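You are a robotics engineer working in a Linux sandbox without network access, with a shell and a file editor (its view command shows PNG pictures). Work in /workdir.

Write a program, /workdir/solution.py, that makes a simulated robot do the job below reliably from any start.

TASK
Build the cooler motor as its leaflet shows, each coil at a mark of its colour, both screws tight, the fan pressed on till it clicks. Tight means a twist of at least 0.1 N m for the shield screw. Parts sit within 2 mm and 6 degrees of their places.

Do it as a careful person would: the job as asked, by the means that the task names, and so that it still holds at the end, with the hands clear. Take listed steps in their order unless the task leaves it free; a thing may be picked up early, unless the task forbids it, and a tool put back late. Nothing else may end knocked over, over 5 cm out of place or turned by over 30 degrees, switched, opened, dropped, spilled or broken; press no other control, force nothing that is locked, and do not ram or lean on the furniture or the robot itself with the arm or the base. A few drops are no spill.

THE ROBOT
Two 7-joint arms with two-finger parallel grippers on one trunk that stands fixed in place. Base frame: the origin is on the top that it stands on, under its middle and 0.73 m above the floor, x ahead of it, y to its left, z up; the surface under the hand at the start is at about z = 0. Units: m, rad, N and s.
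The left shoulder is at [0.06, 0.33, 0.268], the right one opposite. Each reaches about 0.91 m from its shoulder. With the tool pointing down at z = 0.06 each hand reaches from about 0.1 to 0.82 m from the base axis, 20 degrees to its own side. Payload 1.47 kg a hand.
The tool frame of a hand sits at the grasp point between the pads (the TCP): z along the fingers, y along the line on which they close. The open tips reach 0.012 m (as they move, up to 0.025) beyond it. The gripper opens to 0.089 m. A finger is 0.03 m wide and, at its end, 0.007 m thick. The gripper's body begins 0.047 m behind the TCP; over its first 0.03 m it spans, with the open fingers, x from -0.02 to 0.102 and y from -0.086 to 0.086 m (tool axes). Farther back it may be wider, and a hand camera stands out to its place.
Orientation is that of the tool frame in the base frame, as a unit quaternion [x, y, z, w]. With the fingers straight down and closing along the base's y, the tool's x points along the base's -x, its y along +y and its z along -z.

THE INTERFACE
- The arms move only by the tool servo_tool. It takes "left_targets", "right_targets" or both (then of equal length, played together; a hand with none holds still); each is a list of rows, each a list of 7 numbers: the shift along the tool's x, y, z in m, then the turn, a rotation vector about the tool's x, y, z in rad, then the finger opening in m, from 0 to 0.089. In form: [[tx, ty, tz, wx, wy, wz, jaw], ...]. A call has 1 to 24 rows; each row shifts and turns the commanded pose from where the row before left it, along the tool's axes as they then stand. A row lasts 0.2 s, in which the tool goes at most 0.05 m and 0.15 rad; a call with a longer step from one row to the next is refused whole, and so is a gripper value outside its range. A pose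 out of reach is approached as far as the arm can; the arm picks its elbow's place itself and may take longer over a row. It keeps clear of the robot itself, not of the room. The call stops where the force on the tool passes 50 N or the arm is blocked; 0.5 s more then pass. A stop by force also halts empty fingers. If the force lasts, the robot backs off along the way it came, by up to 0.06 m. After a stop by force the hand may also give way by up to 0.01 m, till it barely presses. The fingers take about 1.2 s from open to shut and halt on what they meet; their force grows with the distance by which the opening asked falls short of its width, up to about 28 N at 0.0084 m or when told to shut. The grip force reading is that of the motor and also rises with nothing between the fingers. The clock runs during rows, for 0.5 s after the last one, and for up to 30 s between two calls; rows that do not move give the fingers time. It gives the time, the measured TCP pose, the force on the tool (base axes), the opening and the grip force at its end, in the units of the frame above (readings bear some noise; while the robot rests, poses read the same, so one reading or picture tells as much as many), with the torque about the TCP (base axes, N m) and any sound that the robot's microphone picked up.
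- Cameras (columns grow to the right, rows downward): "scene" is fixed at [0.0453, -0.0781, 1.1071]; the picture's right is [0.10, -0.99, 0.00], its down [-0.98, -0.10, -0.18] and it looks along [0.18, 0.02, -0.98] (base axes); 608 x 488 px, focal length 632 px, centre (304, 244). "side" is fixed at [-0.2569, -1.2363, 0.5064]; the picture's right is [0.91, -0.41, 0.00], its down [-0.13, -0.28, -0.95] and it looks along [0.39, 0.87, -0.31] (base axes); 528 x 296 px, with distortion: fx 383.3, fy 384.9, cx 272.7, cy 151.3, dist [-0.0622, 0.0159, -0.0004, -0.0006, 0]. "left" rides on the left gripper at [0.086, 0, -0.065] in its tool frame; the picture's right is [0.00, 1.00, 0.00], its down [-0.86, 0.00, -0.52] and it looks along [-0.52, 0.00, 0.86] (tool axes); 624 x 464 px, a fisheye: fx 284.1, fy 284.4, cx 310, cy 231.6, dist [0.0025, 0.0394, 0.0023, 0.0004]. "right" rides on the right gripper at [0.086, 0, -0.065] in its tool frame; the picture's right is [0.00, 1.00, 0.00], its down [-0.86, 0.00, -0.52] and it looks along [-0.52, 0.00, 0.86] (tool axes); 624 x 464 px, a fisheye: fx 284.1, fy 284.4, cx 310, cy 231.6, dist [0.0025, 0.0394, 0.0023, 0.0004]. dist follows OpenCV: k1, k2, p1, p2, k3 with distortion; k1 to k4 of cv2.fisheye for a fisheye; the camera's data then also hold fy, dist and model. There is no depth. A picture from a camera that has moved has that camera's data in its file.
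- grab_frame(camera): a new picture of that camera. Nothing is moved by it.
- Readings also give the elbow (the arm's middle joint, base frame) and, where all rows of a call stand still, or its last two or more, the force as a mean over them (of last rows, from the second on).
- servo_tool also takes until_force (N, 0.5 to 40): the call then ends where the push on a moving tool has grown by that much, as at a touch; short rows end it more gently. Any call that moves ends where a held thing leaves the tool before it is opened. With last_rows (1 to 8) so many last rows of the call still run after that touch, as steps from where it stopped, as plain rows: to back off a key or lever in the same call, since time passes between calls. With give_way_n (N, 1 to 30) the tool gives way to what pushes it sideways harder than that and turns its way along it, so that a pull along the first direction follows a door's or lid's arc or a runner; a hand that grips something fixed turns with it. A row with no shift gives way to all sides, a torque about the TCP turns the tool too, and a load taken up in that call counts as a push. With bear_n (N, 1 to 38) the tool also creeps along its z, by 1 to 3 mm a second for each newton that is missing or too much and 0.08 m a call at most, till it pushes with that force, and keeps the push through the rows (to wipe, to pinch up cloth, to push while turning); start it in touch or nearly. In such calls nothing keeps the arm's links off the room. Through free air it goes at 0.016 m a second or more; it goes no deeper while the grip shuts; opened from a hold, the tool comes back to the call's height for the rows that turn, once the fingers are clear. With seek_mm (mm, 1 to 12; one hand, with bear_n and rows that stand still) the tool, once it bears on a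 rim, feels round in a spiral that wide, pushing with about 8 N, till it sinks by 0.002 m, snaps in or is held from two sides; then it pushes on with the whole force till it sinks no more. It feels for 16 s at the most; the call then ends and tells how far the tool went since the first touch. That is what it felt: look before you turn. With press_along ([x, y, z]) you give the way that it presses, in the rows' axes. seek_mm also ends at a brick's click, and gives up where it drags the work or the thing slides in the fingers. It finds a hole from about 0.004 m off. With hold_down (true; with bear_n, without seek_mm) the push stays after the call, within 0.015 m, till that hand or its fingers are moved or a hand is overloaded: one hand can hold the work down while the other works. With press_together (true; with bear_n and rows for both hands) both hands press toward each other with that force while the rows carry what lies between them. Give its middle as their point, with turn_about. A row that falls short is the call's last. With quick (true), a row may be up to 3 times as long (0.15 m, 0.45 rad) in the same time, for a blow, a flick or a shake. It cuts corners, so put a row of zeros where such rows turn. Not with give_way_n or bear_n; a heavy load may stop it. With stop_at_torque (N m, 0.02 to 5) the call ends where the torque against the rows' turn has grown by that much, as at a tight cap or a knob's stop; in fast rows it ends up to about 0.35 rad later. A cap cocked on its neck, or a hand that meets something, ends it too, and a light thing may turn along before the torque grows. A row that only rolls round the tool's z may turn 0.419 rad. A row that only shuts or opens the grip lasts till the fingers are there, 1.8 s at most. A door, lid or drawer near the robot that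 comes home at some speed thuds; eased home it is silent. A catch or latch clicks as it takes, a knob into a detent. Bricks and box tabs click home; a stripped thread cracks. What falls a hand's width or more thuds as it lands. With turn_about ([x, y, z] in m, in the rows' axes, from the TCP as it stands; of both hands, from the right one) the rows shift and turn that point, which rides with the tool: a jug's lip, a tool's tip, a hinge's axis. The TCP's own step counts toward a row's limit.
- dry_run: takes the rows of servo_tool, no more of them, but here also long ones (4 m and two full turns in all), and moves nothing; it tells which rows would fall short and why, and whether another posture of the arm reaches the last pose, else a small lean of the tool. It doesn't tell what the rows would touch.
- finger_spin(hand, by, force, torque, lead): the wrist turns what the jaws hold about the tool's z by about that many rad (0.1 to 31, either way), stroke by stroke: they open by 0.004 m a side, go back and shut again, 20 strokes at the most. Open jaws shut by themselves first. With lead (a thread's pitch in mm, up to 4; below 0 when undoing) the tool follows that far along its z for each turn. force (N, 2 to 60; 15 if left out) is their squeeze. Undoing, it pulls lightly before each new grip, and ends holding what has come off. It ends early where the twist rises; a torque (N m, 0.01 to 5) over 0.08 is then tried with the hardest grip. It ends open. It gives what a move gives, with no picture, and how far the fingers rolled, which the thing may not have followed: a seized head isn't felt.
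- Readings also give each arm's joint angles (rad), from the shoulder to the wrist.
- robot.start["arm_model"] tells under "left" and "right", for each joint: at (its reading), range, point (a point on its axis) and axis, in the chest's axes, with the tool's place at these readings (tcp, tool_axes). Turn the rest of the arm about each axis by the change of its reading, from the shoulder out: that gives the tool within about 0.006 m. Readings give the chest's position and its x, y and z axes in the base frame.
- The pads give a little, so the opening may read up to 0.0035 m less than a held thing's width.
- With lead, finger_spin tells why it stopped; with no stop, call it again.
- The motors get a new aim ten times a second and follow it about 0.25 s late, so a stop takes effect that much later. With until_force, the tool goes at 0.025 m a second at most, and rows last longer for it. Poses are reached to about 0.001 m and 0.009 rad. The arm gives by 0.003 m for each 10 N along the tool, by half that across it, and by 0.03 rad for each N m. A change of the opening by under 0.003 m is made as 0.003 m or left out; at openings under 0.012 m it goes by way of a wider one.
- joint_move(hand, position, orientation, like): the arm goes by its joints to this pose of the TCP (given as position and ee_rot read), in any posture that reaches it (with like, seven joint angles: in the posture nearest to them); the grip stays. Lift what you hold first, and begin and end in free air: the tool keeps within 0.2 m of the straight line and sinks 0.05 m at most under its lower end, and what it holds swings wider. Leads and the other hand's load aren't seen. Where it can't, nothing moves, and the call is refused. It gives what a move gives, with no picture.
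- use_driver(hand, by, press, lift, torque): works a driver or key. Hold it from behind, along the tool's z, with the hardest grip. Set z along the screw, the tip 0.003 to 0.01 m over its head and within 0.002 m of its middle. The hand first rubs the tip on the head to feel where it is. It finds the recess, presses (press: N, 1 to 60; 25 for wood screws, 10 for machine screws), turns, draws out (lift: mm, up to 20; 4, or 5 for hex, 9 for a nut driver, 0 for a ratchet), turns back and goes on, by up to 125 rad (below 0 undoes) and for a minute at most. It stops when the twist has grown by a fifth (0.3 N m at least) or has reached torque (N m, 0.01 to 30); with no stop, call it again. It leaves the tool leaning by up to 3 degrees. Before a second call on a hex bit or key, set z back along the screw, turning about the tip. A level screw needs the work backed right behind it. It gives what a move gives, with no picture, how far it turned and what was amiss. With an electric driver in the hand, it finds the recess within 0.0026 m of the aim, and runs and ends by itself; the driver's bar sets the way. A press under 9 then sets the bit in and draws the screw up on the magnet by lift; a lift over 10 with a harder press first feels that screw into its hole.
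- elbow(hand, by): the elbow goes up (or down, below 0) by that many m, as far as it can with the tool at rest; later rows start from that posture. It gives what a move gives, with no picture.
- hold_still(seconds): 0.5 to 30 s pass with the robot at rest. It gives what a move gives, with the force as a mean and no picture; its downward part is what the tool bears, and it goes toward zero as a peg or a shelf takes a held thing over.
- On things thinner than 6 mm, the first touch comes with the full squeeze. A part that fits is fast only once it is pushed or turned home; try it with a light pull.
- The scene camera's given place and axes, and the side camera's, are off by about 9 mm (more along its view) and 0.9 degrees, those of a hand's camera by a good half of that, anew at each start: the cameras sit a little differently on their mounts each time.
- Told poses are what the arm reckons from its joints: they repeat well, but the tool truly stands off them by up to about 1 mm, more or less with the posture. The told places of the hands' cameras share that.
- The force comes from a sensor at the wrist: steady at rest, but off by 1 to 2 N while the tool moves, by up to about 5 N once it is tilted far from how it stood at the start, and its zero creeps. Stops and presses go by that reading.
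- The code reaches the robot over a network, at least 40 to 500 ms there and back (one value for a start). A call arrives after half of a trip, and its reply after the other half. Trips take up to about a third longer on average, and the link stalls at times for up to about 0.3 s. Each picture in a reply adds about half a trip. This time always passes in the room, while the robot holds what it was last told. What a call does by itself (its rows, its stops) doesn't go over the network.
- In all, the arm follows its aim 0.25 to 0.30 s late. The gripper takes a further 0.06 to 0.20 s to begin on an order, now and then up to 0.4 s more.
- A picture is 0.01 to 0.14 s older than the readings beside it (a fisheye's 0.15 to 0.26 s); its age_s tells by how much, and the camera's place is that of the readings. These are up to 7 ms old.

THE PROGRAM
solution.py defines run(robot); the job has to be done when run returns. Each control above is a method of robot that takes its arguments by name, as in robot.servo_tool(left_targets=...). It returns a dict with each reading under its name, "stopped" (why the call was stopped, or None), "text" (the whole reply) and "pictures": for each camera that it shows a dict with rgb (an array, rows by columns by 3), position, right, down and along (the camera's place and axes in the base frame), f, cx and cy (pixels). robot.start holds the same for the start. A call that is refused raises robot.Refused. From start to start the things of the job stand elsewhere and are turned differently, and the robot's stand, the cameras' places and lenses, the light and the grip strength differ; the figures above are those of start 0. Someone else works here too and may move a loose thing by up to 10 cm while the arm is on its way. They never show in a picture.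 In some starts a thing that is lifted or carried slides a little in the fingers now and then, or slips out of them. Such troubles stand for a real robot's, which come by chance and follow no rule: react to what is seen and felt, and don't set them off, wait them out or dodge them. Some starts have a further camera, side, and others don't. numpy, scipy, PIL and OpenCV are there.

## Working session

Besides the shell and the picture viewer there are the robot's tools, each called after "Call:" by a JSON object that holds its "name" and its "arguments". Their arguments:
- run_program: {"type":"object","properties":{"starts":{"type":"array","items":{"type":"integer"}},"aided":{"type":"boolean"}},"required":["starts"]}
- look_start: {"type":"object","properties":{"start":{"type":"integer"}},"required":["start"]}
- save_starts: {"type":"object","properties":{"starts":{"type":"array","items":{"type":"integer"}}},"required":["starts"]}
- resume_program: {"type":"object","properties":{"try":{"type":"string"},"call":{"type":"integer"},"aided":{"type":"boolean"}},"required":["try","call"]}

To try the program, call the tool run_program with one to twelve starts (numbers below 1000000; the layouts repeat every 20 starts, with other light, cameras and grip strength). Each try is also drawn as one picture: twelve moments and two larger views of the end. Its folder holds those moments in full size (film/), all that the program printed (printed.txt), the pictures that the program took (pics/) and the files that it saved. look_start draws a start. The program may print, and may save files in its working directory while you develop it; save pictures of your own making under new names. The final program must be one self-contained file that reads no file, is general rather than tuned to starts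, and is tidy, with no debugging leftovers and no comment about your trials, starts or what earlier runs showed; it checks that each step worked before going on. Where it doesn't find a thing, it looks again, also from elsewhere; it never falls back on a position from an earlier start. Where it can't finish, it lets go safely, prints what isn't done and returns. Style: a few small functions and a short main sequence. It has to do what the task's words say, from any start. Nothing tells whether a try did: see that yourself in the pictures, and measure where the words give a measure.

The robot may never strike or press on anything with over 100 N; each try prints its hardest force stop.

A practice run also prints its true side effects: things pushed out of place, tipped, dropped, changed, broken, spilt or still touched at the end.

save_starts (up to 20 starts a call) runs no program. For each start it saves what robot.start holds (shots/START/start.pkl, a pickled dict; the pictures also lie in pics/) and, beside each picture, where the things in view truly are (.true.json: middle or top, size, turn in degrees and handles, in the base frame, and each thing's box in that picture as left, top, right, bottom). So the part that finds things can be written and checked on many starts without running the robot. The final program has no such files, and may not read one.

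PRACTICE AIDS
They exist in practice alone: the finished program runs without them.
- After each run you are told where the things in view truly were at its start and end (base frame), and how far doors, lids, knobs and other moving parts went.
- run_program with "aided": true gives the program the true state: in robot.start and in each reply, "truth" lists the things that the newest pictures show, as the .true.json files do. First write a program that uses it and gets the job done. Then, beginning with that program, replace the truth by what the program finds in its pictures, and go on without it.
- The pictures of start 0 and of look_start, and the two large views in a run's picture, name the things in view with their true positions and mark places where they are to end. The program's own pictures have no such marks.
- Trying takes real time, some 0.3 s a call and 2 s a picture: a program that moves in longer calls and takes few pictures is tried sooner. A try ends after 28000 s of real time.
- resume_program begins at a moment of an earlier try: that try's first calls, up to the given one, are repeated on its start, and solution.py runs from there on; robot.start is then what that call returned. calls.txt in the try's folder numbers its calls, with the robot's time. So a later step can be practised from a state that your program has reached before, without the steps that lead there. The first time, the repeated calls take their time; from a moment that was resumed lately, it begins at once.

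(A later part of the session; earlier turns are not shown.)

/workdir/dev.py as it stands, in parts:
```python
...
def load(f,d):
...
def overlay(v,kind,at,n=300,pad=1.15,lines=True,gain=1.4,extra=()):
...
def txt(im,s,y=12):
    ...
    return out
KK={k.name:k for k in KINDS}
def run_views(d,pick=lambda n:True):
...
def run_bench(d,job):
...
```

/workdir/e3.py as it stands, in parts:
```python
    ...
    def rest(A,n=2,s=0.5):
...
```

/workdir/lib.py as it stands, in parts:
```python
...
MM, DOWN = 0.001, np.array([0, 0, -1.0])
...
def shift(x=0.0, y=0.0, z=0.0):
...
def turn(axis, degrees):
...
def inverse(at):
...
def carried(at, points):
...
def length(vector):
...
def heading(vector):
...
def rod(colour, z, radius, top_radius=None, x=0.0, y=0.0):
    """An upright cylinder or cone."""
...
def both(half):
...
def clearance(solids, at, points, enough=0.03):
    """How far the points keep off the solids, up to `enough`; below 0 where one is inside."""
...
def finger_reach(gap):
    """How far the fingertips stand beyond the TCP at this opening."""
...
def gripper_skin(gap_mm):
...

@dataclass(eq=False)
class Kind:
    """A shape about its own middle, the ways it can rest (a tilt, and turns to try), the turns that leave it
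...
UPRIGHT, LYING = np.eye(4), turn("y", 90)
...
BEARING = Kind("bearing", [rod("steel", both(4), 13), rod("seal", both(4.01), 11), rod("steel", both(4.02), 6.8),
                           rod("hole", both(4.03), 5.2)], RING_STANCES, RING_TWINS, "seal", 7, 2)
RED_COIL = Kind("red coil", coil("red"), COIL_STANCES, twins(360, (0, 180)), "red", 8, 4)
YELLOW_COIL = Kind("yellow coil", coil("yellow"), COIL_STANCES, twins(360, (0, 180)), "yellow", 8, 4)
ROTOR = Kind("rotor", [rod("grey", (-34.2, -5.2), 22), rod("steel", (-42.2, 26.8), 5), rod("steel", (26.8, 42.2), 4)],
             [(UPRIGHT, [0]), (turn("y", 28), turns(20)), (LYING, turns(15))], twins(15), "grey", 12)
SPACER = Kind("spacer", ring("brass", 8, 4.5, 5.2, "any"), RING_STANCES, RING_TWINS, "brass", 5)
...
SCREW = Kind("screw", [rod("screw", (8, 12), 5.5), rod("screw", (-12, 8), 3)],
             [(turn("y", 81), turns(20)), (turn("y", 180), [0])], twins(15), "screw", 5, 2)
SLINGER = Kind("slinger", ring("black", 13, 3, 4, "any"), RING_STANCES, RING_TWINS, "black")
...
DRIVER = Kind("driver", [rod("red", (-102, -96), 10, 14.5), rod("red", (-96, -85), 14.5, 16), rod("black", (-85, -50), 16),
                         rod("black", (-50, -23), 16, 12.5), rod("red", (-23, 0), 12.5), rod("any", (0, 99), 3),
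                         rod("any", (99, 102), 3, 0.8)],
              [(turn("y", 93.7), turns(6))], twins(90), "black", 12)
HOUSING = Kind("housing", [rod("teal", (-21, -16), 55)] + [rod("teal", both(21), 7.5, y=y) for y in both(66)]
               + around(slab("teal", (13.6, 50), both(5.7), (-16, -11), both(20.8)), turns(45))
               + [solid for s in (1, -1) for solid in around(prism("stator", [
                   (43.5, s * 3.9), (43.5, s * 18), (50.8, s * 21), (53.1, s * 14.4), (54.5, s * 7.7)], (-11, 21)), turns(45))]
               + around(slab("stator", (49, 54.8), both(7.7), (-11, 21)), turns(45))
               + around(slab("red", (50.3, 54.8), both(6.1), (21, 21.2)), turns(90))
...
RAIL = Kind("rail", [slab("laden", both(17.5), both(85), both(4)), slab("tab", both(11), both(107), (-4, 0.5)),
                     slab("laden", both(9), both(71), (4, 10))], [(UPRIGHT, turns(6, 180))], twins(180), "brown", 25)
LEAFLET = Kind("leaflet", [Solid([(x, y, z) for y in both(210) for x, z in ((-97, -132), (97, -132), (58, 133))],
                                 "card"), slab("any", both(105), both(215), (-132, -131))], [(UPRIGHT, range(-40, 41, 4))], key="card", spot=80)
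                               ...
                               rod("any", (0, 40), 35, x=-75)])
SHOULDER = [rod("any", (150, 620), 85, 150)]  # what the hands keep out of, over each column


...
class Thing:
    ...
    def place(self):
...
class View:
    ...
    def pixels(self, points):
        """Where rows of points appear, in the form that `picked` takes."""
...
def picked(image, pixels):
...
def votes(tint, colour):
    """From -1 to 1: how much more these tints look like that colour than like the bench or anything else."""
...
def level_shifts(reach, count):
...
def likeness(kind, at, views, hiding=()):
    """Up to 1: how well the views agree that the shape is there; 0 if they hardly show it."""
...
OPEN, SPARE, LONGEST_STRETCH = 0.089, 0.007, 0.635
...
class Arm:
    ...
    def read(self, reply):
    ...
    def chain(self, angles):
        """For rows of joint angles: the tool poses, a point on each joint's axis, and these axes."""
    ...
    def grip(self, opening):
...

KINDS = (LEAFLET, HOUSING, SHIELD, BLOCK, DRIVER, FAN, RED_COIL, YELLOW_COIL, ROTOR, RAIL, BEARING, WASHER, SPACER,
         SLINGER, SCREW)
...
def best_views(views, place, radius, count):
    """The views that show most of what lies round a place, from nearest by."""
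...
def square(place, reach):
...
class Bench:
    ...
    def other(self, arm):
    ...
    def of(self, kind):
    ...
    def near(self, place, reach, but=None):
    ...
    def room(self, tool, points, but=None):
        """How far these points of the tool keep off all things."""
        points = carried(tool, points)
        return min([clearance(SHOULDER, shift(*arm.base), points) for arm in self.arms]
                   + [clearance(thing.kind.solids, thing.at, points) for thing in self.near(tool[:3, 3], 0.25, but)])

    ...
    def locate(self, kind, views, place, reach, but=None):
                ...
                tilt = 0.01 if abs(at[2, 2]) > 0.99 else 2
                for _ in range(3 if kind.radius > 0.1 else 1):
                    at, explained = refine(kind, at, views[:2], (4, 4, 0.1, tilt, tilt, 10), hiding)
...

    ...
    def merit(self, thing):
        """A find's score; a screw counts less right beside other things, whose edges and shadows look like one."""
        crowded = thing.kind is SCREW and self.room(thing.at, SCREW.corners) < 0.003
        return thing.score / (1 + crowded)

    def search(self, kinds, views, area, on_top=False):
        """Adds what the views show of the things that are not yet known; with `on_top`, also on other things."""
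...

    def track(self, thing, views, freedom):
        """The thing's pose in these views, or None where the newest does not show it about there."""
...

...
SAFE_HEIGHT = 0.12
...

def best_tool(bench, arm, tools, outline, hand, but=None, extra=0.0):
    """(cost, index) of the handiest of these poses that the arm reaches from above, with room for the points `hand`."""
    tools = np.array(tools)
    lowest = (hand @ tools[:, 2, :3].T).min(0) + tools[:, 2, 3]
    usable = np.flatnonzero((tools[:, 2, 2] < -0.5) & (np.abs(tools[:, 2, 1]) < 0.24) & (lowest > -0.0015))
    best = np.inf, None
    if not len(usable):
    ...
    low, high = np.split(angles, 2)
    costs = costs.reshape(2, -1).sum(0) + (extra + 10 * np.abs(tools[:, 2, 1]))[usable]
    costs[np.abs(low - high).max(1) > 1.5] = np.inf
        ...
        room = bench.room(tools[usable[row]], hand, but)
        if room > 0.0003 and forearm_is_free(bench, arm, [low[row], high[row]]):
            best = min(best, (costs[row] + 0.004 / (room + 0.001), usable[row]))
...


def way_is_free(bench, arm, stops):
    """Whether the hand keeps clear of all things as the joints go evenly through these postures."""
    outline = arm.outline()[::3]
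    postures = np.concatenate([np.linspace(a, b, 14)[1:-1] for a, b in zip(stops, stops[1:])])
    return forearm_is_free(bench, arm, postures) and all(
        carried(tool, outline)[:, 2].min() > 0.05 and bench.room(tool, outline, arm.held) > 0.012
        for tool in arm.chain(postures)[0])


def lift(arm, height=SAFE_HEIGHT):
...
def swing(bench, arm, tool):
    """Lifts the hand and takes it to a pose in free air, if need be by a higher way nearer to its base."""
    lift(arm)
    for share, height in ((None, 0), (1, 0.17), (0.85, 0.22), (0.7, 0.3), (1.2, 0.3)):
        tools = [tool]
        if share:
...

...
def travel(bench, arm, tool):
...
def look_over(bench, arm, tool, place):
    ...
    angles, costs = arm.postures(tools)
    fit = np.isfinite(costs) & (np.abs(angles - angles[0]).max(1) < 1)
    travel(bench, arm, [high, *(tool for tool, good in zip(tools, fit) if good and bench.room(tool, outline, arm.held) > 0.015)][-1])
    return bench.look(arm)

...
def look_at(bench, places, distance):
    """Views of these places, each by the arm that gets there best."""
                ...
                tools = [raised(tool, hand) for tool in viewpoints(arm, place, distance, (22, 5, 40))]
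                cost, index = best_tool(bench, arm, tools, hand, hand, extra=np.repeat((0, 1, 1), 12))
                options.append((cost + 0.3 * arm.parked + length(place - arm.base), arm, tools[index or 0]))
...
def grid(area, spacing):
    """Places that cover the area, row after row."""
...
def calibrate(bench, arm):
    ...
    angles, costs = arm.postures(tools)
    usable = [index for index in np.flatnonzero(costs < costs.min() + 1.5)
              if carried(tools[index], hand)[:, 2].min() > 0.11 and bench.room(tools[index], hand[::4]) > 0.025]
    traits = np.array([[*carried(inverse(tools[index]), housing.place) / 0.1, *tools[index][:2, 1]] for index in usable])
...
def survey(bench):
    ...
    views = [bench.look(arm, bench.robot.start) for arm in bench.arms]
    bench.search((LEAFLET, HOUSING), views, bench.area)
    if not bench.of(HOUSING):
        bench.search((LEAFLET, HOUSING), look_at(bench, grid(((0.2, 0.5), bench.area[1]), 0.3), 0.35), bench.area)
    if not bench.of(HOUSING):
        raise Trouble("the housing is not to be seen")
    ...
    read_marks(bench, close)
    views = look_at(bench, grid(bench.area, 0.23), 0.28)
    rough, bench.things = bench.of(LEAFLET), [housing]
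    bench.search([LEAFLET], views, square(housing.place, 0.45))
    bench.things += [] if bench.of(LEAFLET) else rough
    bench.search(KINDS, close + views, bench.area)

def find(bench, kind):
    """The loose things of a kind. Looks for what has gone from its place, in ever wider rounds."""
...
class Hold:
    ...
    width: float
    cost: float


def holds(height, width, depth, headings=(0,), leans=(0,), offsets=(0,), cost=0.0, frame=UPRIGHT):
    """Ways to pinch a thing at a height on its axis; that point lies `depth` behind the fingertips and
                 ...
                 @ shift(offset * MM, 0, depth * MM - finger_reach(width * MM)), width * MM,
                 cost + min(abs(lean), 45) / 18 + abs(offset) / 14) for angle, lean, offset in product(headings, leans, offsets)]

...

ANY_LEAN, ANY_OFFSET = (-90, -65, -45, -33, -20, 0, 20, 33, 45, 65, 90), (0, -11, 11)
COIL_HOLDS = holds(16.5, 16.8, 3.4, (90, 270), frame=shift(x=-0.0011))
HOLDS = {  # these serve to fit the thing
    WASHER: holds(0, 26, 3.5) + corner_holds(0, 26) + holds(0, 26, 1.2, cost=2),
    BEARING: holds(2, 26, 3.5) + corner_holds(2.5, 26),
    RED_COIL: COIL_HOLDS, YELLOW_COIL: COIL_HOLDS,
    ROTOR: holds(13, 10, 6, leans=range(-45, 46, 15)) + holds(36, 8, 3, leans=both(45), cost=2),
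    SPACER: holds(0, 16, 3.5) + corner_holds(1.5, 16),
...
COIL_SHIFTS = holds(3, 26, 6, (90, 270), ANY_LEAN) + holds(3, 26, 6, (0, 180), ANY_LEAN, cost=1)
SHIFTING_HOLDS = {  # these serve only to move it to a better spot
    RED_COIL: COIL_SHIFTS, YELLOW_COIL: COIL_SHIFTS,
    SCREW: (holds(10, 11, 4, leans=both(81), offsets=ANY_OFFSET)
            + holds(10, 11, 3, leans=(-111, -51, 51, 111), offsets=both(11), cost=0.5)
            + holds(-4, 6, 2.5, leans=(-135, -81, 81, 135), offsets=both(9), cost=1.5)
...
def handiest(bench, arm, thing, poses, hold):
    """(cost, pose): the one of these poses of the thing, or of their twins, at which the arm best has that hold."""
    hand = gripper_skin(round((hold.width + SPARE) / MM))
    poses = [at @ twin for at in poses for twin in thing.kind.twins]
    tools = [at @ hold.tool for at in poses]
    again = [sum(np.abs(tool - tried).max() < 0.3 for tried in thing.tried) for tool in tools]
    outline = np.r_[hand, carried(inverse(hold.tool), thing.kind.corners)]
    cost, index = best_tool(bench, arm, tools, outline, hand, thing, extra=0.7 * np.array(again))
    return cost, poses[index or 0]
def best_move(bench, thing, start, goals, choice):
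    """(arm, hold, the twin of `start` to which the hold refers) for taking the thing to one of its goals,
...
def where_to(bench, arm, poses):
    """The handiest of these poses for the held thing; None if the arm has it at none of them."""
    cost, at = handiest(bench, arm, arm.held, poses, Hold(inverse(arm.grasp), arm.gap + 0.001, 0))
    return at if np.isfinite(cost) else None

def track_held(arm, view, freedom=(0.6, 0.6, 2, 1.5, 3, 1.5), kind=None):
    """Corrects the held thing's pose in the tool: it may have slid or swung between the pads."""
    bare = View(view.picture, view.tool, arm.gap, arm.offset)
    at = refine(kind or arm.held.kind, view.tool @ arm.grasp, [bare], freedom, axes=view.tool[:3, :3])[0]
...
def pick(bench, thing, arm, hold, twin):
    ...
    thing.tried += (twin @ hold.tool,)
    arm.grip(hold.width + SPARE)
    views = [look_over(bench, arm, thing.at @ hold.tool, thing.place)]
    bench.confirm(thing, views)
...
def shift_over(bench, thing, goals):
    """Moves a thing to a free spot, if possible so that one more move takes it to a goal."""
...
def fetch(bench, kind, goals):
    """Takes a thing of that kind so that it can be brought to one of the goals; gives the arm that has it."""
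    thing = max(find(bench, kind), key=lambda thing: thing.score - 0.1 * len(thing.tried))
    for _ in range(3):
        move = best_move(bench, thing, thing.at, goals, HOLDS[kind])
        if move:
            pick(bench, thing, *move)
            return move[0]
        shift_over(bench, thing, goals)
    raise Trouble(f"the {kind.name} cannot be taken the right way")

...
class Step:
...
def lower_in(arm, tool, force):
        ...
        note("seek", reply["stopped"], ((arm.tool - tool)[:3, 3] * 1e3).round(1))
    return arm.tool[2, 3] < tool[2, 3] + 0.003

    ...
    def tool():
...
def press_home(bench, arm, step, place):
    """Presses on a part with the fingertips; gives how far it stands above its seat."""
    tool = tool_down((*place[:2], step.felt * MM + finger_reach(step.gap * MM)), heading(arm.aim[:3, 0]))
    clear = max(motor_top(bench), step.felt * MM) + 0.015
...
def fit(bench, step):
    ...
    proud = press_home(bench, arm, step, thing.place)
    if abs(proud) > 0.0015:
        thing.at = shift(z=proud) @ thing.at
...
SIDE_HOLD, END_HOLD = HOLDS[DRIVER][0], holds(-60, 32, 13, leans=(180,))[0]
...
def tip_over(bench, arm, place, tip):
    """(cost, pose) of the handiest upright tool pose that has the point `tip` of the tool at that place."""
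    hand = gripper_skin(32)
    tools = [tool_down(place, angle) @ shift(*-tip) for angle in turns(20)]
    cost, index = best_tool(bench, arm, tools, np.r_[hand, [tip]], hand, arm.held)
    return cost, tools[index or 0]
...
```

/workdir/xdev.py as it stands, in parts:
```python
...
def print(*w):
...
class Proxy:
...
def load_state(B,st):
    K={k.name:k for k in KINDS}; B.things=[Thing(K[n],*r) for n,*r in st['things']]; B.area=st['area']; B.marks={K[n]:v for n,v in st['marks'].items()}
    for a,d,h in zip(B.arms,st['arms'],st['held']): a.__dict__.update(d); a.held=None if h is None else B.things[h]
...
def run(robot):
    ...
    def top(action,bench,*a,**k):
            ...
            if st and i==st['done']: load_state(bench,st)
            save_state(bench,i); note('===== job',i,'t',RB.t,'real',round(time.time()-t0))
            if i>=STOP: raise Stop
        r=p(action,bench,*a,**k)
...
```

View /workdir/v/a.jpg

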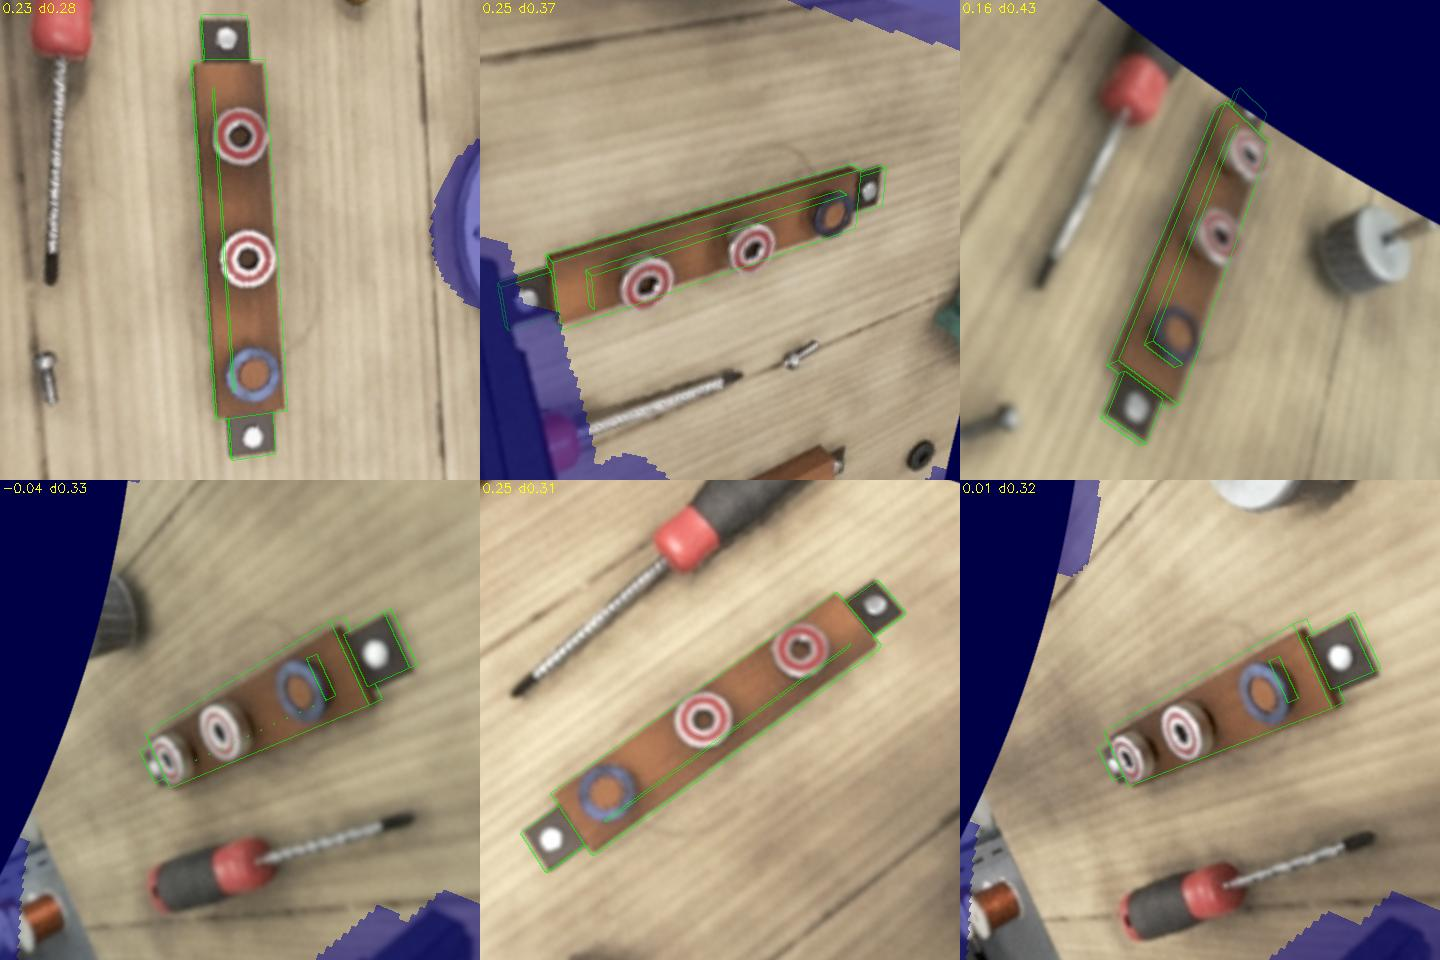

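```bash
cd /workdir; cat > t35.py <<'E'
from t28 import *
ims=[]
for d in sys.argv[1:]:
    B=run_bench(d,1); n1=next(s['n'] for s in pickle.load(open(f'runs/{d}/states.pkl','rb')) if s['done']==1)
    vs=run_views(d,lambda n:31<n<=n1); L=B.of(LEAFLET)[0]; at=L.at; at2=shift(B.things[0].place[0]+.274,B.things[0].place[1],.132)
    for v in best_views(vs,L.place,LEAFLET.radius,3): ims.append(txt(overlay(v,LEAFLET,at,440,1.0),f'{v.n} nominal {likeness(LEAFLET,at2,[v]):.2f} est {likeness(LEAFLET,L.at,[v]):.2f} d{length(v.eye-at[:3,3]):.2f}'))
mont(ims,'v/a.jpg',3)
E
python t35.py 022_start0 022_start2 022_start3 && echo ok
```

```text
ok
```

View /workdir/v/a.jpg

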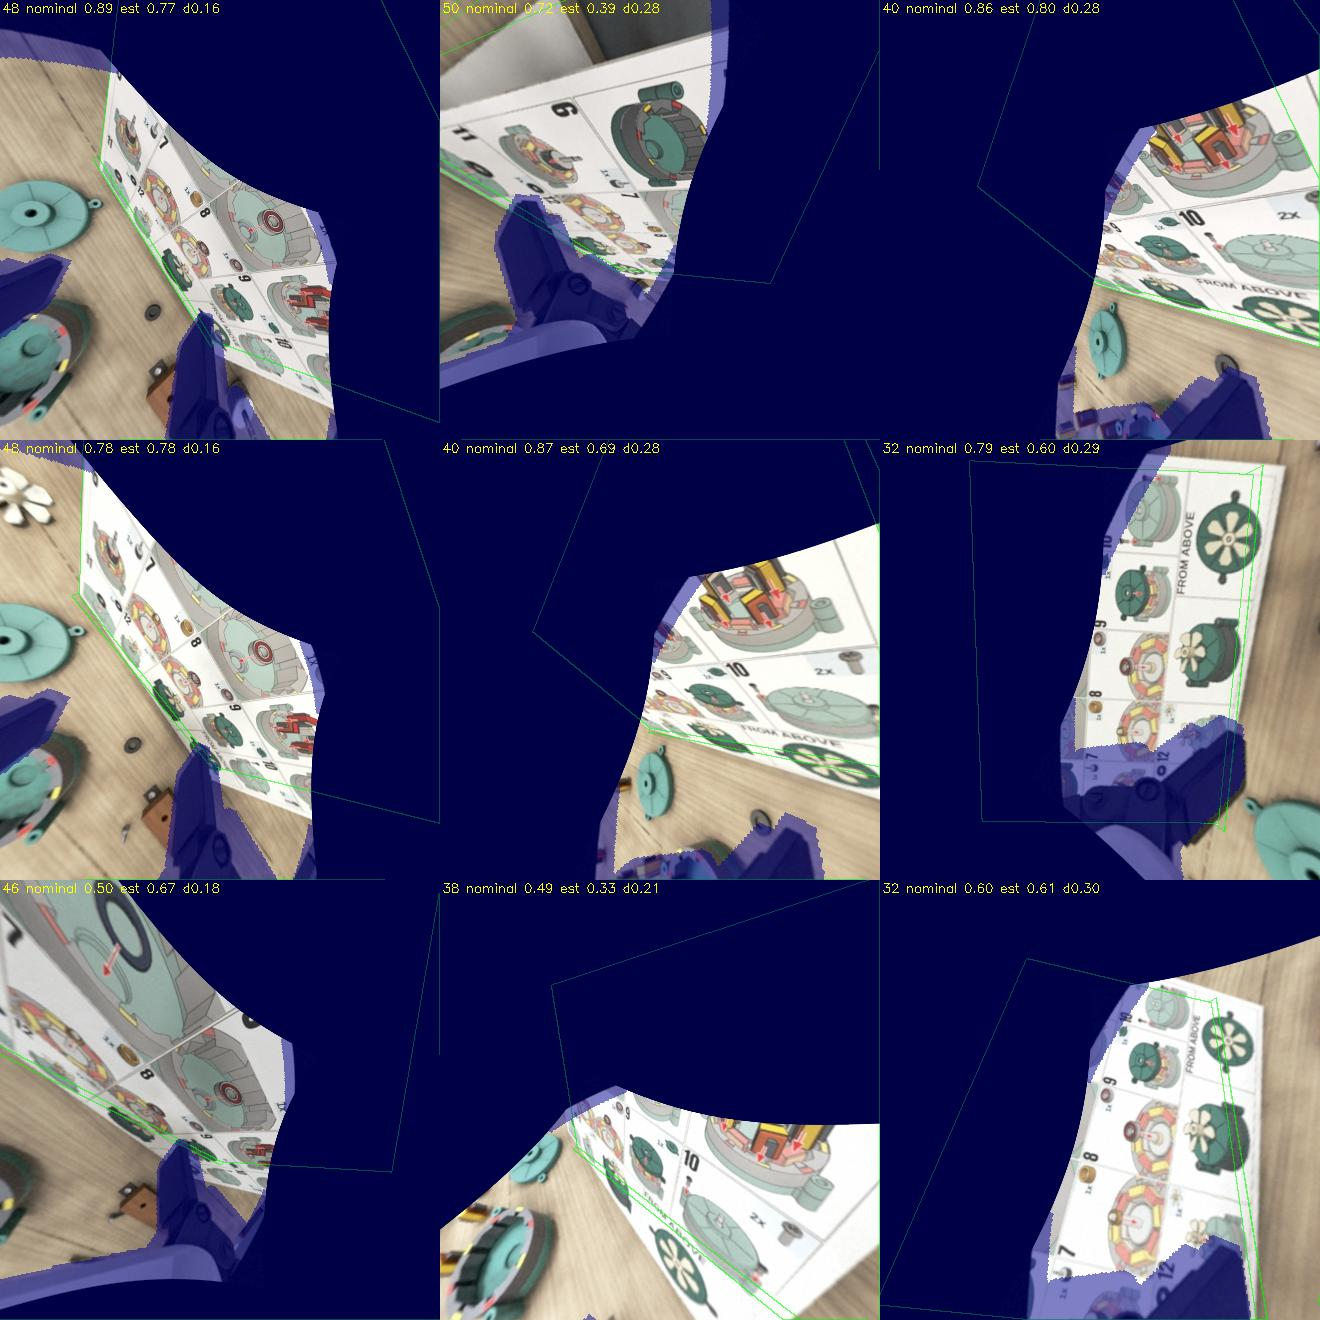

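```bash
cd /workdir; python - <<'E'
def sub(p,*pairs):
    s=open(p).read()
    for a,b in pairs:
        assert s.count(a)==1,(p,a,s.count(a)); s=s.replace(a,b)
    open(p,'w').write(s)
sub('src/b_things.py',('''
SHOULDER = [rod("any", (150, 620), 85, 150)]  # what the hands keep out of, over each column''',''))
open('src/c_vision.py','a').write('''

def leaflet_pose(at, views):
    """The leaflet is too large for one picture. This is the pose near `at` at which, in all views together,
    its foot and its sides part the white of the card from the rest."""
    foot = shift(-0.097, 0, -0.132)
    for reach in (0.03, 0.03, 0.012, 0.012, 0.005, 0.0025):
        rims = [[(-out, y, 0) for y in np.linspace(-0.18, 0.18, 13)]
                + [(up, side * (0.21 + out), 0) for up in np.linspace(0.04, 0.2, 6) for side in (1, -1)] for out in both(reach)]
        poses = [at @ foot @ shift(*step) @ turn("z", angle) for step in level_shifts(reach, 5)
                 for angle in np.linspace(-250, 250, 5) * reach]
        inner, outer = np.stack([carried(guess @ turn("y", -59.7), rims) for guess in poses], 1)
        scores = 0
        for view in views:
            card = view.votes("card")
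            scores += (picked(card, view.pixels(inner)) - 1.5 * np.maximum(picked(card, view.pixels(outer)), 0)).sum(1)
        at = poses[np.argmax(scores)] @ inverse(foot)
    return at
''')
sub('src/e_bench.py',('''        return min([clearance(SHOULDER, shift(*arm.base), points) for arm in self.arms]
                   + [clearance(thing.kind.solids, thing.at, points) for thing in self.near(tool[:3, 3], 0.25, but)])''','''        return min([0.03] + [clearance(thing.kind.solids, thing.at, points) for thing in self.near(tool[:3, 3], 0.25, but)])'''),
('''                for _ in range(3 if kind.radius > 0.1 else 1):''','''                for _ in range(3 if kind in (DRIVER, RAIL) else 1):'''),
('''        """A find's score; a screw counts less right beside other things, whose edges and shadows look like one."""
        crowded = thing.kind is SCREW and self.room(thing.at, SCREW.corners) < 0.003
        return thing.score / (1 + crowded)''','''        """A find's score, which counts less in an unusual stance, and for a screw right beside other things:
        their edges and shadows look like one."""
        unusual = abs(thing.at[2, 2] - thing.kind.stances[0][0][2, 2]) > 0.5
        crowded = thing.kind is SCREW and self.room(thing.at, SCREW.corners) < 0.003
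        return thing.score / (1 + unusual + crowded)'''),
('''    def track(self''','''    def place_leaflet(self, views):
        self.search([LEAFLET], views, ((0.3, 0.85), self.area[1]))
        for leaflet in self.of(LEAFLET):
            leaflet.at = leaflet_pose(leaflet.at, views)

    def track(self'''),
("KINDS = (LEAFLET, HOUSING,","KINDS = (HOUSING,"))
sub('src/f_moves.py',('''def best_tool(bench, arm, tools, outline, hand, but=None, extra=0.0):
    """(cost, index) of the handiest of these poses that the arm reaches from above, with room for the points `hand`."""
    tools = np.array(tools)
    lowest = (hand @ tools[:, 2, :3].T).min(0) + tools[:, 2, 3]
    usable = np.flatnonzero((tools[:, 2, 2] < -0.5) & (np.abs(tools[:, 2, 1]) < 0.24) & (lowest > -0.0015))
''','''def leeway(bench, arm, tools, gap):
    """For each pose: how far it keeps outside of what the robot forbids round the columns of its arms."""
    def distance(points, base):
        places = tools[:, :2, :3] @ np.transpose(points) + tools[:, :2, 3:]
        return np.linalg.norm(places - base[:2, None], axis=1).min(1)
    pads = [(-0.004, side * (gap / 2 + 0.003), 0.003) for side in (1, -1)]
    body = [(0, 0, 0), (0.07, 0, -0.08), (0, 0, -0.25)]
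    return np.minimum(distance(pads, arm.base + (0.016, 0, 0)) - 0.08, distance(body, bench.other(arm).base) - 0.215)


def best_tool(bench, arm, tools, gap, load=(), but=None, extra=0.0, margin=0.0003):
    """(cost, index) of the handiest of these poses that the arm reaches from above, its fingers `gap` apart,
    carrying the points `load`, and with that margin between the hand and all things."""
    tools, hand = np.array(tools), gripper_skin(round(gap / MM))
    outline, spare = np.array([*hand, *load]), leeway(bench, arm, tools, gap)
    lowest = (hand @ tools[:, 2, :3].T).min(0) + tools[:, 2, 3]
    usable = np.flatnonzero((tools[:, 2, 2] < -0.5) & (np.abs(tools[:, 2, 1]) < 0.24) & (lowest > -0.0015) & (spare > 0))
'''),
("(extra + 10 * np.abs(tools[:, 2, 1]))[usable]","(extra + 10 * np.abs(tools[:, 2, 1]) + 300 * np.maximum(0.008 - spare, 0))[usable]"),
("if room > 0.0003 and","if room > margin and"),
('''    outline = arm.outline()[::3]
''','''    outline = arm.outline()[::3]
    margin = min(0.012, *(bench.room(tool, outline, arm.held) - 0.002 for tool in arm.chain(np.array(stops))[0][[0, -1]]))
'''),("bench.room(tool, outline, arm.held) > 0.012\n","bench.room(tool, outline, arm.held) > margin\n"),
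('''    lift(arm)
    for share, height in ((None, 0), (1, 0.17), (0.85, 0.22), (0.7, 0.3), (1.2, 0.3)):
        tools = [tool]''','''    for start, (share, height) in product((SAFE_HEIGHT, 0.25), ((None, 0), (1, 0.17), (0.85, 0.22), (0.7, 0.3), (1.2, 0.3))):
        lift(arm, start)
        tools = [tool]'''),
('''    fit = np.isfinite(costs) & (np.abs(angles - angles[0]).max(1) < 1)
''','''    fit = np.isfinite(costs) & (np.abs(angles - angles[0]).max(1) < 1) & (leeway(bench, arm, np.array(tools), arm.gap) > 0.004)
'''),
('''    travel(bench, arm, [high, *(tool for tool, good in zip(tools, fit) if good and bench.room(tool, outline, arm.held) > 0.015)][-1])
''','''    free = [tool for tool, good in zip(tools, fit) if good and bench.room(tool, outline, arm.held) > 0.015]
    travel(bench, arm, [high, *free][-1])
'''),
("best_tool(bench, arm, tools, hand, hand, extra=np.repeat((0, 1, 1), 12))","best_tool(bench, arm, tools, OPEN, extra=np.repeat((0, 1, 1), 12), margin=0.025)"),
('''    usable = [index for index in np.flatnonzero(costs < costs.min() + 1.5)
''','''    usable = [index for index in np.flatnonzero((costs < costs.min() + 1.5) & (leeway(bench, arm, np.array(tools), OPEN) > 0))
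'''),
('''    bench.search((LEAFLET, HOUSING), views, bench.area)
    if not bench.of(HOUSING):
        bench.search((LEAFLET, HOUSING), look_at(bench, grid(((0.2, 0.5), bench.area[1]), 0.3), 0.35), bench.area)
''','''    bench.place_leaflet(views)
    bench.search([HOUSING], views, bench.area)
    if not bench.of(HOUSING):
        views = look_at(bench, grid(((0.2, 0.5), bench.area[1]), 0.3), 0.35)
        bench.place_leaflet(views)
        bench.search([HOUSING], views, bench.area)
'''),
('''    views = look_at(bench, grid(bench.area, 0.23), 0.28)
    rough, bench.things = bench.of(LEAFLET), [housing]
    bench.search([LEAFLET], views, square(housing.place, 0.45))
    bench.things += [] if bench.of(LEAFLET) else rough
    bench.search(KINDS, close + views, bench.area)''','''    bench.place_leaflet(views + close)
    views = close + look_at(bench, grid(bench.area, 0.23), 0.28)
    bench.place_leaflet(views)
    bench.search(KINDS, views, bench.area)'''))
sub('src/g_handling.py',('''    cost: float

''','''    cost: float
    opening: float  # on the way to the thing

'''),
("offsets=(0,), cost=0.0, frame=UPRIGHT):","offsets=(0,), cost=0.0, frame=UPRIGHT, spare=SPARE):"),
('''                 cost + min(abs(lean), 45) / 18 + abs(offset) / 14) for angle''','''                 cost + min(abs(lean), 45) / 18 + abs(offset) / 14, min(width * MM + spare, OPEN))
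            for angle'''),
('''ANY_LEAN, ANY_OFFSET =''','''def far_holds(height, width):
    """Holds that get at a ring close to the arm's own column, which wide open fingers come nearer to."""
    return holds(height, width, 1, (0, 7), [-35], [-8.5], 1.5, spare=OPEN)


ANY_LEAN, ANY_OFFSET ='''),
('''    RED_COIL: COIL_SHIFTS, YELLOW_COIL: COIL_SHIFTS,
''','''    RED_COIL: COIL_SHIFTS, YELLOW_COIL: COIL_SHIFTS,
    BEARING: far_holds(1.5, 26), SPACER: far_holds(1, 16), SLINGER: far_holds(2.3, 26),
'''),
('''    hand = gripper_skin(round((hold.width + SPARE) / MM))
''',''),
('''    outline = np.r_[hand, carried(inverse(hold.tool), thing.kind.corners)]
    cost, index = best_tool(bench, arm, tools, outline, hand, thing, extra=0.7 * np.array(again))''','''    load = carried(inverse(hold.tool), thing.kind.corners)
    cost, index = best_tool(bench, arm, tools, hold.opening, load, thing, extra=0.7 * np.array(again))'''),
("Hold(inverse(arm.grasp), arm.gap + 0.001, 0)","Hold(inverse(arm.grasp), arm.gap, 0, arm.gap + SPARE + 0.001)"),
('''def track_held(arm, view, freedom=(0.6, 0.6, 2, 1.5, 3, 1.5), kind=None):
    """Corrects the held thing's pose in the tool: it may have slid or swung between the pads."""
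''','''def track_held(arm, view, freedom=None, kind=None):
    """Corrects the held thing's pose in the tool: it may have slid, and a long one may have swung between the pads."""
    freedom = freedom or ((0.3, 0.5, 1.5, 1, 3, 1) if arm.held.kind in (ROTOR, SCREW, DRIVER) else (0.05, 0.4, 1, 0.3, 0.05, 1))
'''),
('''    arm.grip(hold.width + SPARE)
    views''','''    arm.grip(hold.opening)
    views'''),
('''    thing = max(find(bench, kind), key=lambda thing: thing.score - 0.1 * len(thing.tried))
    for _ in range(3):
        move = best_move(bench, thing, thing.at, goals, HOLDS[kind])
        if move:
            pick(bench, thing, *move)
            return move[0]
        shift_over(bench, thing, goals)
''','''    things = sorted(find(bench, kind), key=lambda thing: 0.1 * len(thing.tried) - bench.merit(thing))
    for _ in range(3):
        for thing in things:
            move = best_move(bench, thing, thing.at, goals, HOLDS[kind])
            if move:
                pick(bench, thing, *move)
                return move[0]
        shift_over(bench, things[0], goals)
'''))
sub('src/i_driving.py',('''    hand = gripper_skin(32)
''',''),("best_tool(bench, arm, tools, np.r_[hand, [tip]], hand, arm.held)","best_tool(bench, arm, tools, END_HOLD.width, [tip], arm.held)"))
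sub('src/h_fitting.py',("return arm.tool[2, 3] < tool[2, 3] + 0.003","return arm.tool[2, 3] < tool[2, 3] + 0.0045"),
("step.felt * MM + finger_reach(step.gap * MM))","step.felt * MM + finger_reach(step.gap * MM) - GIVE)"),
("    if abs(proud) > 0.0015:","    if not -0.0025 < proud < 0.0015:"),
('''@dataclass
class Step''','''GIVE = 0.001  # of the pads and the arm at a light touch


@dataclass
class Step'''))
sub('xdev.py',("'real',round(time.time()-t0))\n            if i>=STOP","'real',round(time.time()-t0),'cpu',round(time.process_time()))\n            if i>=STOP"),
("K={k.name:k for k in KINDS}","K={k.name:k for k in KINDS+(LEAFLET,)}"))
sub('dev.py',("KK={k.name:k for k in KINDS}","KK={k.name:k for k in KINDS+(LEAFLET,)}"))
E
./build.sh; python -m pyflakes lib.py; cat > t35.py <<'E'
from t28 import *
ims=[]
for d in sys.argv[1:]:
    B=run_bench(d,1); n1=next(s['n'] for s in pickle.load(open(f'runs/{d}/states.pkl','rb')) if s['done']==1)
    vs=run_views(d,lambda n:n<=n1); L=B.of(LEAFLET)[0]; H=B.things[0].place
    for v in vs: v.offset=B.arms[v.side=='right'].offset
    for name,w in (('start',vs[:2]),('close',vs[:14]),('all',vs[2:])):
        t0=time.time(); at=leaflet_pose(L.at,w); print(d,name,(at[:3,3]-H-(.274,0,0)).round(4)[:2],round(heading(at[:3,0]),1),round(time.time()-t0,1))
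E
python t35.py 022_start0 022_start2 022_start3; cat t26.py
```

```text
022_start0 start [ 0.003  -0.0041] -0.5 0.2
022_start0 close [ 0.0034 -0.0049] 0.9 0.6
022_start0 all [ 0.0021 -0.0009] 0.1 0.6
022_start2 start [0.0036 0.0011] 0.1 0.2
022_start2 close [ 0.0036 -0.0046] 0.7 0.7
022_start2 all [0.002  0.0012] 0.8 0.8
022_start3 start [-0.0193 -0.0167] 6.5 0.2
022_start3 close [-0.0195 -0.0137] 7.0 0.6
022_start3 all [-0.0208 -0.0137] 7.0 0.7
from dev import *
import lib,sys; lib.note=lambda *a:None
ims=[]
for n in range(int(sys.argv[1]),40,int(sys.argv[2])):
    B=Bench(Fake(n)); T=all_truth(n); w=next(t for t in T if 'washer' in t['name']); H=np.array([w['centre'][0]+.115,w['centre'][1]+.182])
    vs=[B.look(a,B.robot.start) for a in B.arms]; t0=time.time(); B.search((LEAFLET,HOUSING),vs,B.area)
    f=lambda k,o:[(((t.place[:2]-H-o)*1e3).round().astype(int).tolist(),round(heading(t.at[:3,0])),round(t.score,2)) for t in B.of(k)]
    print(n,f(LEAFLET,(.274,0)),f(HOUSING,(0,0)),round(time.time()-t0,1),flush=True)
    if n in (0,3,6,13):
        for v in vs:
            im=masked(v)
            for t in B.of(LEAFLET): cv2.polylines(im,[cv2.convexHull(v.project(carried(t.at,t.kind.skins[0])).astype(np.int32))],True,(0,255,0))
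            ims+=[im,np.repeat(((v.votes('card')+1)*127).astype(np.uint8)[...,None],3,2)]
if sys.argv[1]=='0': mont(ims,'v/a.jpg',4,scale=.55,rot=True)
python3.13: No module named pyflakes
```

```bash
cd /workdir; sed -i 's/B.search((LEAFLET,HOUSING),vs,B.area)/B.place_leaflet(vs); B.search([HOUSING],vs,B.area)/; /if n in (0,3,6,13)/,$d' t26.py; (python t26.py 0 2 > o1.txt 2>&1 &); python t26.py 1 2 > o2.txt; sleep 5; cat o1.txt o2.txt | sort -n | cut -c1-80 | paste - - ; cat t22.py; cat t24.py
```

```text
0 [([1, 3], 0, 0.88)] [([1, 5], 1, 0.29)] 11.0	1 [([8, -8], 0, 0.81)] [([7, -4], 0, 0.6)] 11.4
2 [([0, 3], 1, 0.88)] [([-1, -2], 0, 0.73)] 10.2	3 [([-22, -14], 6, 0.84)] [([-2, 1], 0, 0.74)] 18.0
4 [([2, -11], 0, 0.85)] [([3, -9], 0, 0.57)] 15.9	5 [([2, 1], 1, 0.79)] [([-4, -2], 0, 0.61)] 12.4
6 [([4, -8], -2, 0.78)] [([0, -2], 0, 0.37)] 13.4	7 [([-3, -12], -1, 0.8)] [([-5, -4], -1, 0.53)] 11.4
8 [([-1, -6], 1, 0.82)] [([0, -7], 1, 0.58)] 18.7	9 [([1, 1], 0, 0.85)] [([4, 4], 0, 0.71)] 15.1
10 [([-7, 3], 1, 0.83)] [([3, 7], 0, 0.44)] 17.9	11 [([2, 2], 1, 0.8)] [([5, 4], 0, 0.5)] 13.7
12 [([3, -9], 0, 0.85)] [([0, 3], 0, 0.46)] 19.2	13 [([0, -2], 0, 0.79)] [([5, 2], 4, 0.31)] 11.6
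14 [([-1, -3], 0, 0.89)] [([-1, -1], 177, 0.62)] 15.0	15 [([5, 1], 1, 0.87)] [([2, 5], -1, 0.67)] 15.1
16 [([2, -11], -1, 0.81)] [([0, -1], 0, 0.59)] 11.8	17 [([0, -3], 0, 0.88)] [([-2, -3], 0, 0.75)] 18.7
18 [([-2, -9], 2, 0.75)] [([5, 0], 0, 0.46)] 18.6	19 [([13, -13], 0, 0.84)] [([8, -3], 0, 0.7)] 15.4
20 [([-13, 0], 0, 0.8)] [([-4, -3], 0, 0.48)] 11.5	21 [([11, 4], -1, 0.79)] [([4, -2], 175, 0.43)] 14.9
22 [([7, 0], 1, 0.91)] [([3, 0], 0, 0.69)] 12.2	23 [([-20, -17], 7, 0.76)] [([1, 1], -1, 0.71)] 20.7
24 [([-2, -3], -1, 0.74)] [([-1, 1], 0, 0.53)] 17.1	25 [([9, -13], -1, 0.81)] [([1, -4], 0, 0.52)] 12.3
26 [([6, 5], 0, 0.85)] [([2, -1], 0, 0.59)] 13.4	27 [([2, 5], 0, 0.83)] [([0, 3], 0, 0.78)] 21.6
28 [([-2, -6], 0, 0.82)] [([-5, -1], 0, 0.67)] 13.4	29 [([9, 6], 0, 0.85)] [([6, 9], 0, 0.77)] 7.7
30 [([1, -2], 0, 0.81)] [([1, -5], 1, 0.63)] 20.0	31 [([-3, -2], 0, 0.85)] [([-6, -4], 0, 0.73)] 20.1
32 [([-3, -16], -1, 0.87)] [([-10, -6], 0, 0.47)] 15.0	33 [([-5, -6], -1, 0.73)] [([-5, -2], 0, 0.45)] 11.6
34 [([3, -1], 0, 0.8)] [([5, -1], 0, 0.42)] 11.0	35 [([3, -4], 0, 0.83)] [([2, -2], 0, 0.54)] 11.4
36 [([3, -1], -1, 0.86)] [([1, 3], -1, 0.66)] 14.9	37 [([3, -3], 1, 0.83)] [([-3, 8], 0, 0.44)] 10.9
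38 [([-10, -9], 2, 0.84)] [([-6, -2], 0, 0.76)] 9.2	39 [([12, 1], 1, 0.86)] [([5, -10], 1, 0.49)] 18.3
from t21 import *
def fpick(B,th,arm,hold,twin):
    th.at=twin; arm.held=th; arm.grasp=inverse(hold.tool); arm.gap=hold.width-.0005
    tool=twin@hold.tool; out.append(f'<{arm.side[0]} c{hold.cost:.0f} tilt{np.degrees(np.arccos(-tool[2,2])):.0f} room{B.room(tool,gripper_skin(round(hold.width*1e3+7)),th)*1e3:.0f}')
def flay(B,arm,at):
    arm.held.at=at; arm.held=None; out.append(f'{at[:2,3].round(2).tolist()} z{at[2,2]:.1f}>')
lib.pick=fpick; lib.lay_down=flay
for n in range(int(sys.argv[1]),int(sys.argv[2])):
    B,H=truth_bench(n); res=[]; t0=time.time()
    for st in BEFORE_SCREWING+AFTER_SCREWING:
        th=next((t for t in B.of(st.kind) if not t.fitted),None)
        if not th: continue
        seats=st.seats(B); goals=[shift(z=st.drop*MM)@B.motor@s for s in seats]; out=[]; p0=[t.place[:2].round(2).tolist() for t in B.of(st.kind) if not t.fitted][0]
        try:
            arm=fetch(B,st.kind,dict.fromkeys(B.arms,goals)); th=arm.held; at=where_to(B,arm,goals); arm.held=None
            th.at=shift(z=-st.drop*MM)@at
        except Trouble as e:
            out.append(str(e)); th.at=B.motor@seats[0]; th.score=1
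        th.fitted=True
        if len(out)>1 or '<' not in out[0]: res.append(f'{st.kind.name} {p0} '+' '.join(out))
    print(n,round(time.time()-t0),' | '.join(res),flush=True)
from t21 import *
def fpick(B,th,arm,hold,twin):
    th.at=twin; arm.held=th; arm.grasp=inverse(hold.tool); arm.gap=hold.width-.0005
    tool=twin@hold.tool; out.append(f'<{arm.side[0]} c{hold.cost:.0f} tilt{np.degrees(np.arccos(min(1,-tool[2,2]))):.0f} room{B.room(tool,gripper_skin(round(hold.width*1e3+7)),th)*1e3:.0f}')
def flay(B,arm,at):
    arm.held.at=at; arm.held=None; out.append(f'{at[:2,3].round(2).tolist()} z{at[2,2]:.1f}>')
lib.pick=fpick; lib.lay_down=flay
for n in range(int(sys.argv[1]),int(sys.argv[2])):
    B,H=truth_bench(n); res=[]; t0=time.time()
    for st in BEFORE_SCREWING+AFTER_SCREWING:
        th=next((t for t in B.of(st.kind) if not t.fitted),None)
        if not th: continue
        if st.kind not in (SCREW,SLINGER):
            th.at=B.motor@st.seats(B)[0]; th.fitted=True; continue
        seats=st.seats(B); goals=[shift(z=st.drop*MM)@B.motor@s for s in seats]; out=[]; p0=[t.place[:2].round(2).tolist() for t in B.of(st.kind) if not t.fitted][0]
        try:
            arm=fetch(B,st.kind,dict.fromkeys(B.arms,goals)); th=arm.held; at=where_to(B,arm,goals); arm.held=None
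            th.at=shift(z=-st.drop*MM)@at
        except Trouble as e:
            out.append(str(e)); th.at=B.motor@seats[0]; th.score=1
        th.fitted=True
        if True or '<' not in out[0]: res.append(f'{st.kind.name} {p0} '+' '.join(out))
    print(n,round(time.time()-t0),' | '.join(res),flush=True)
```

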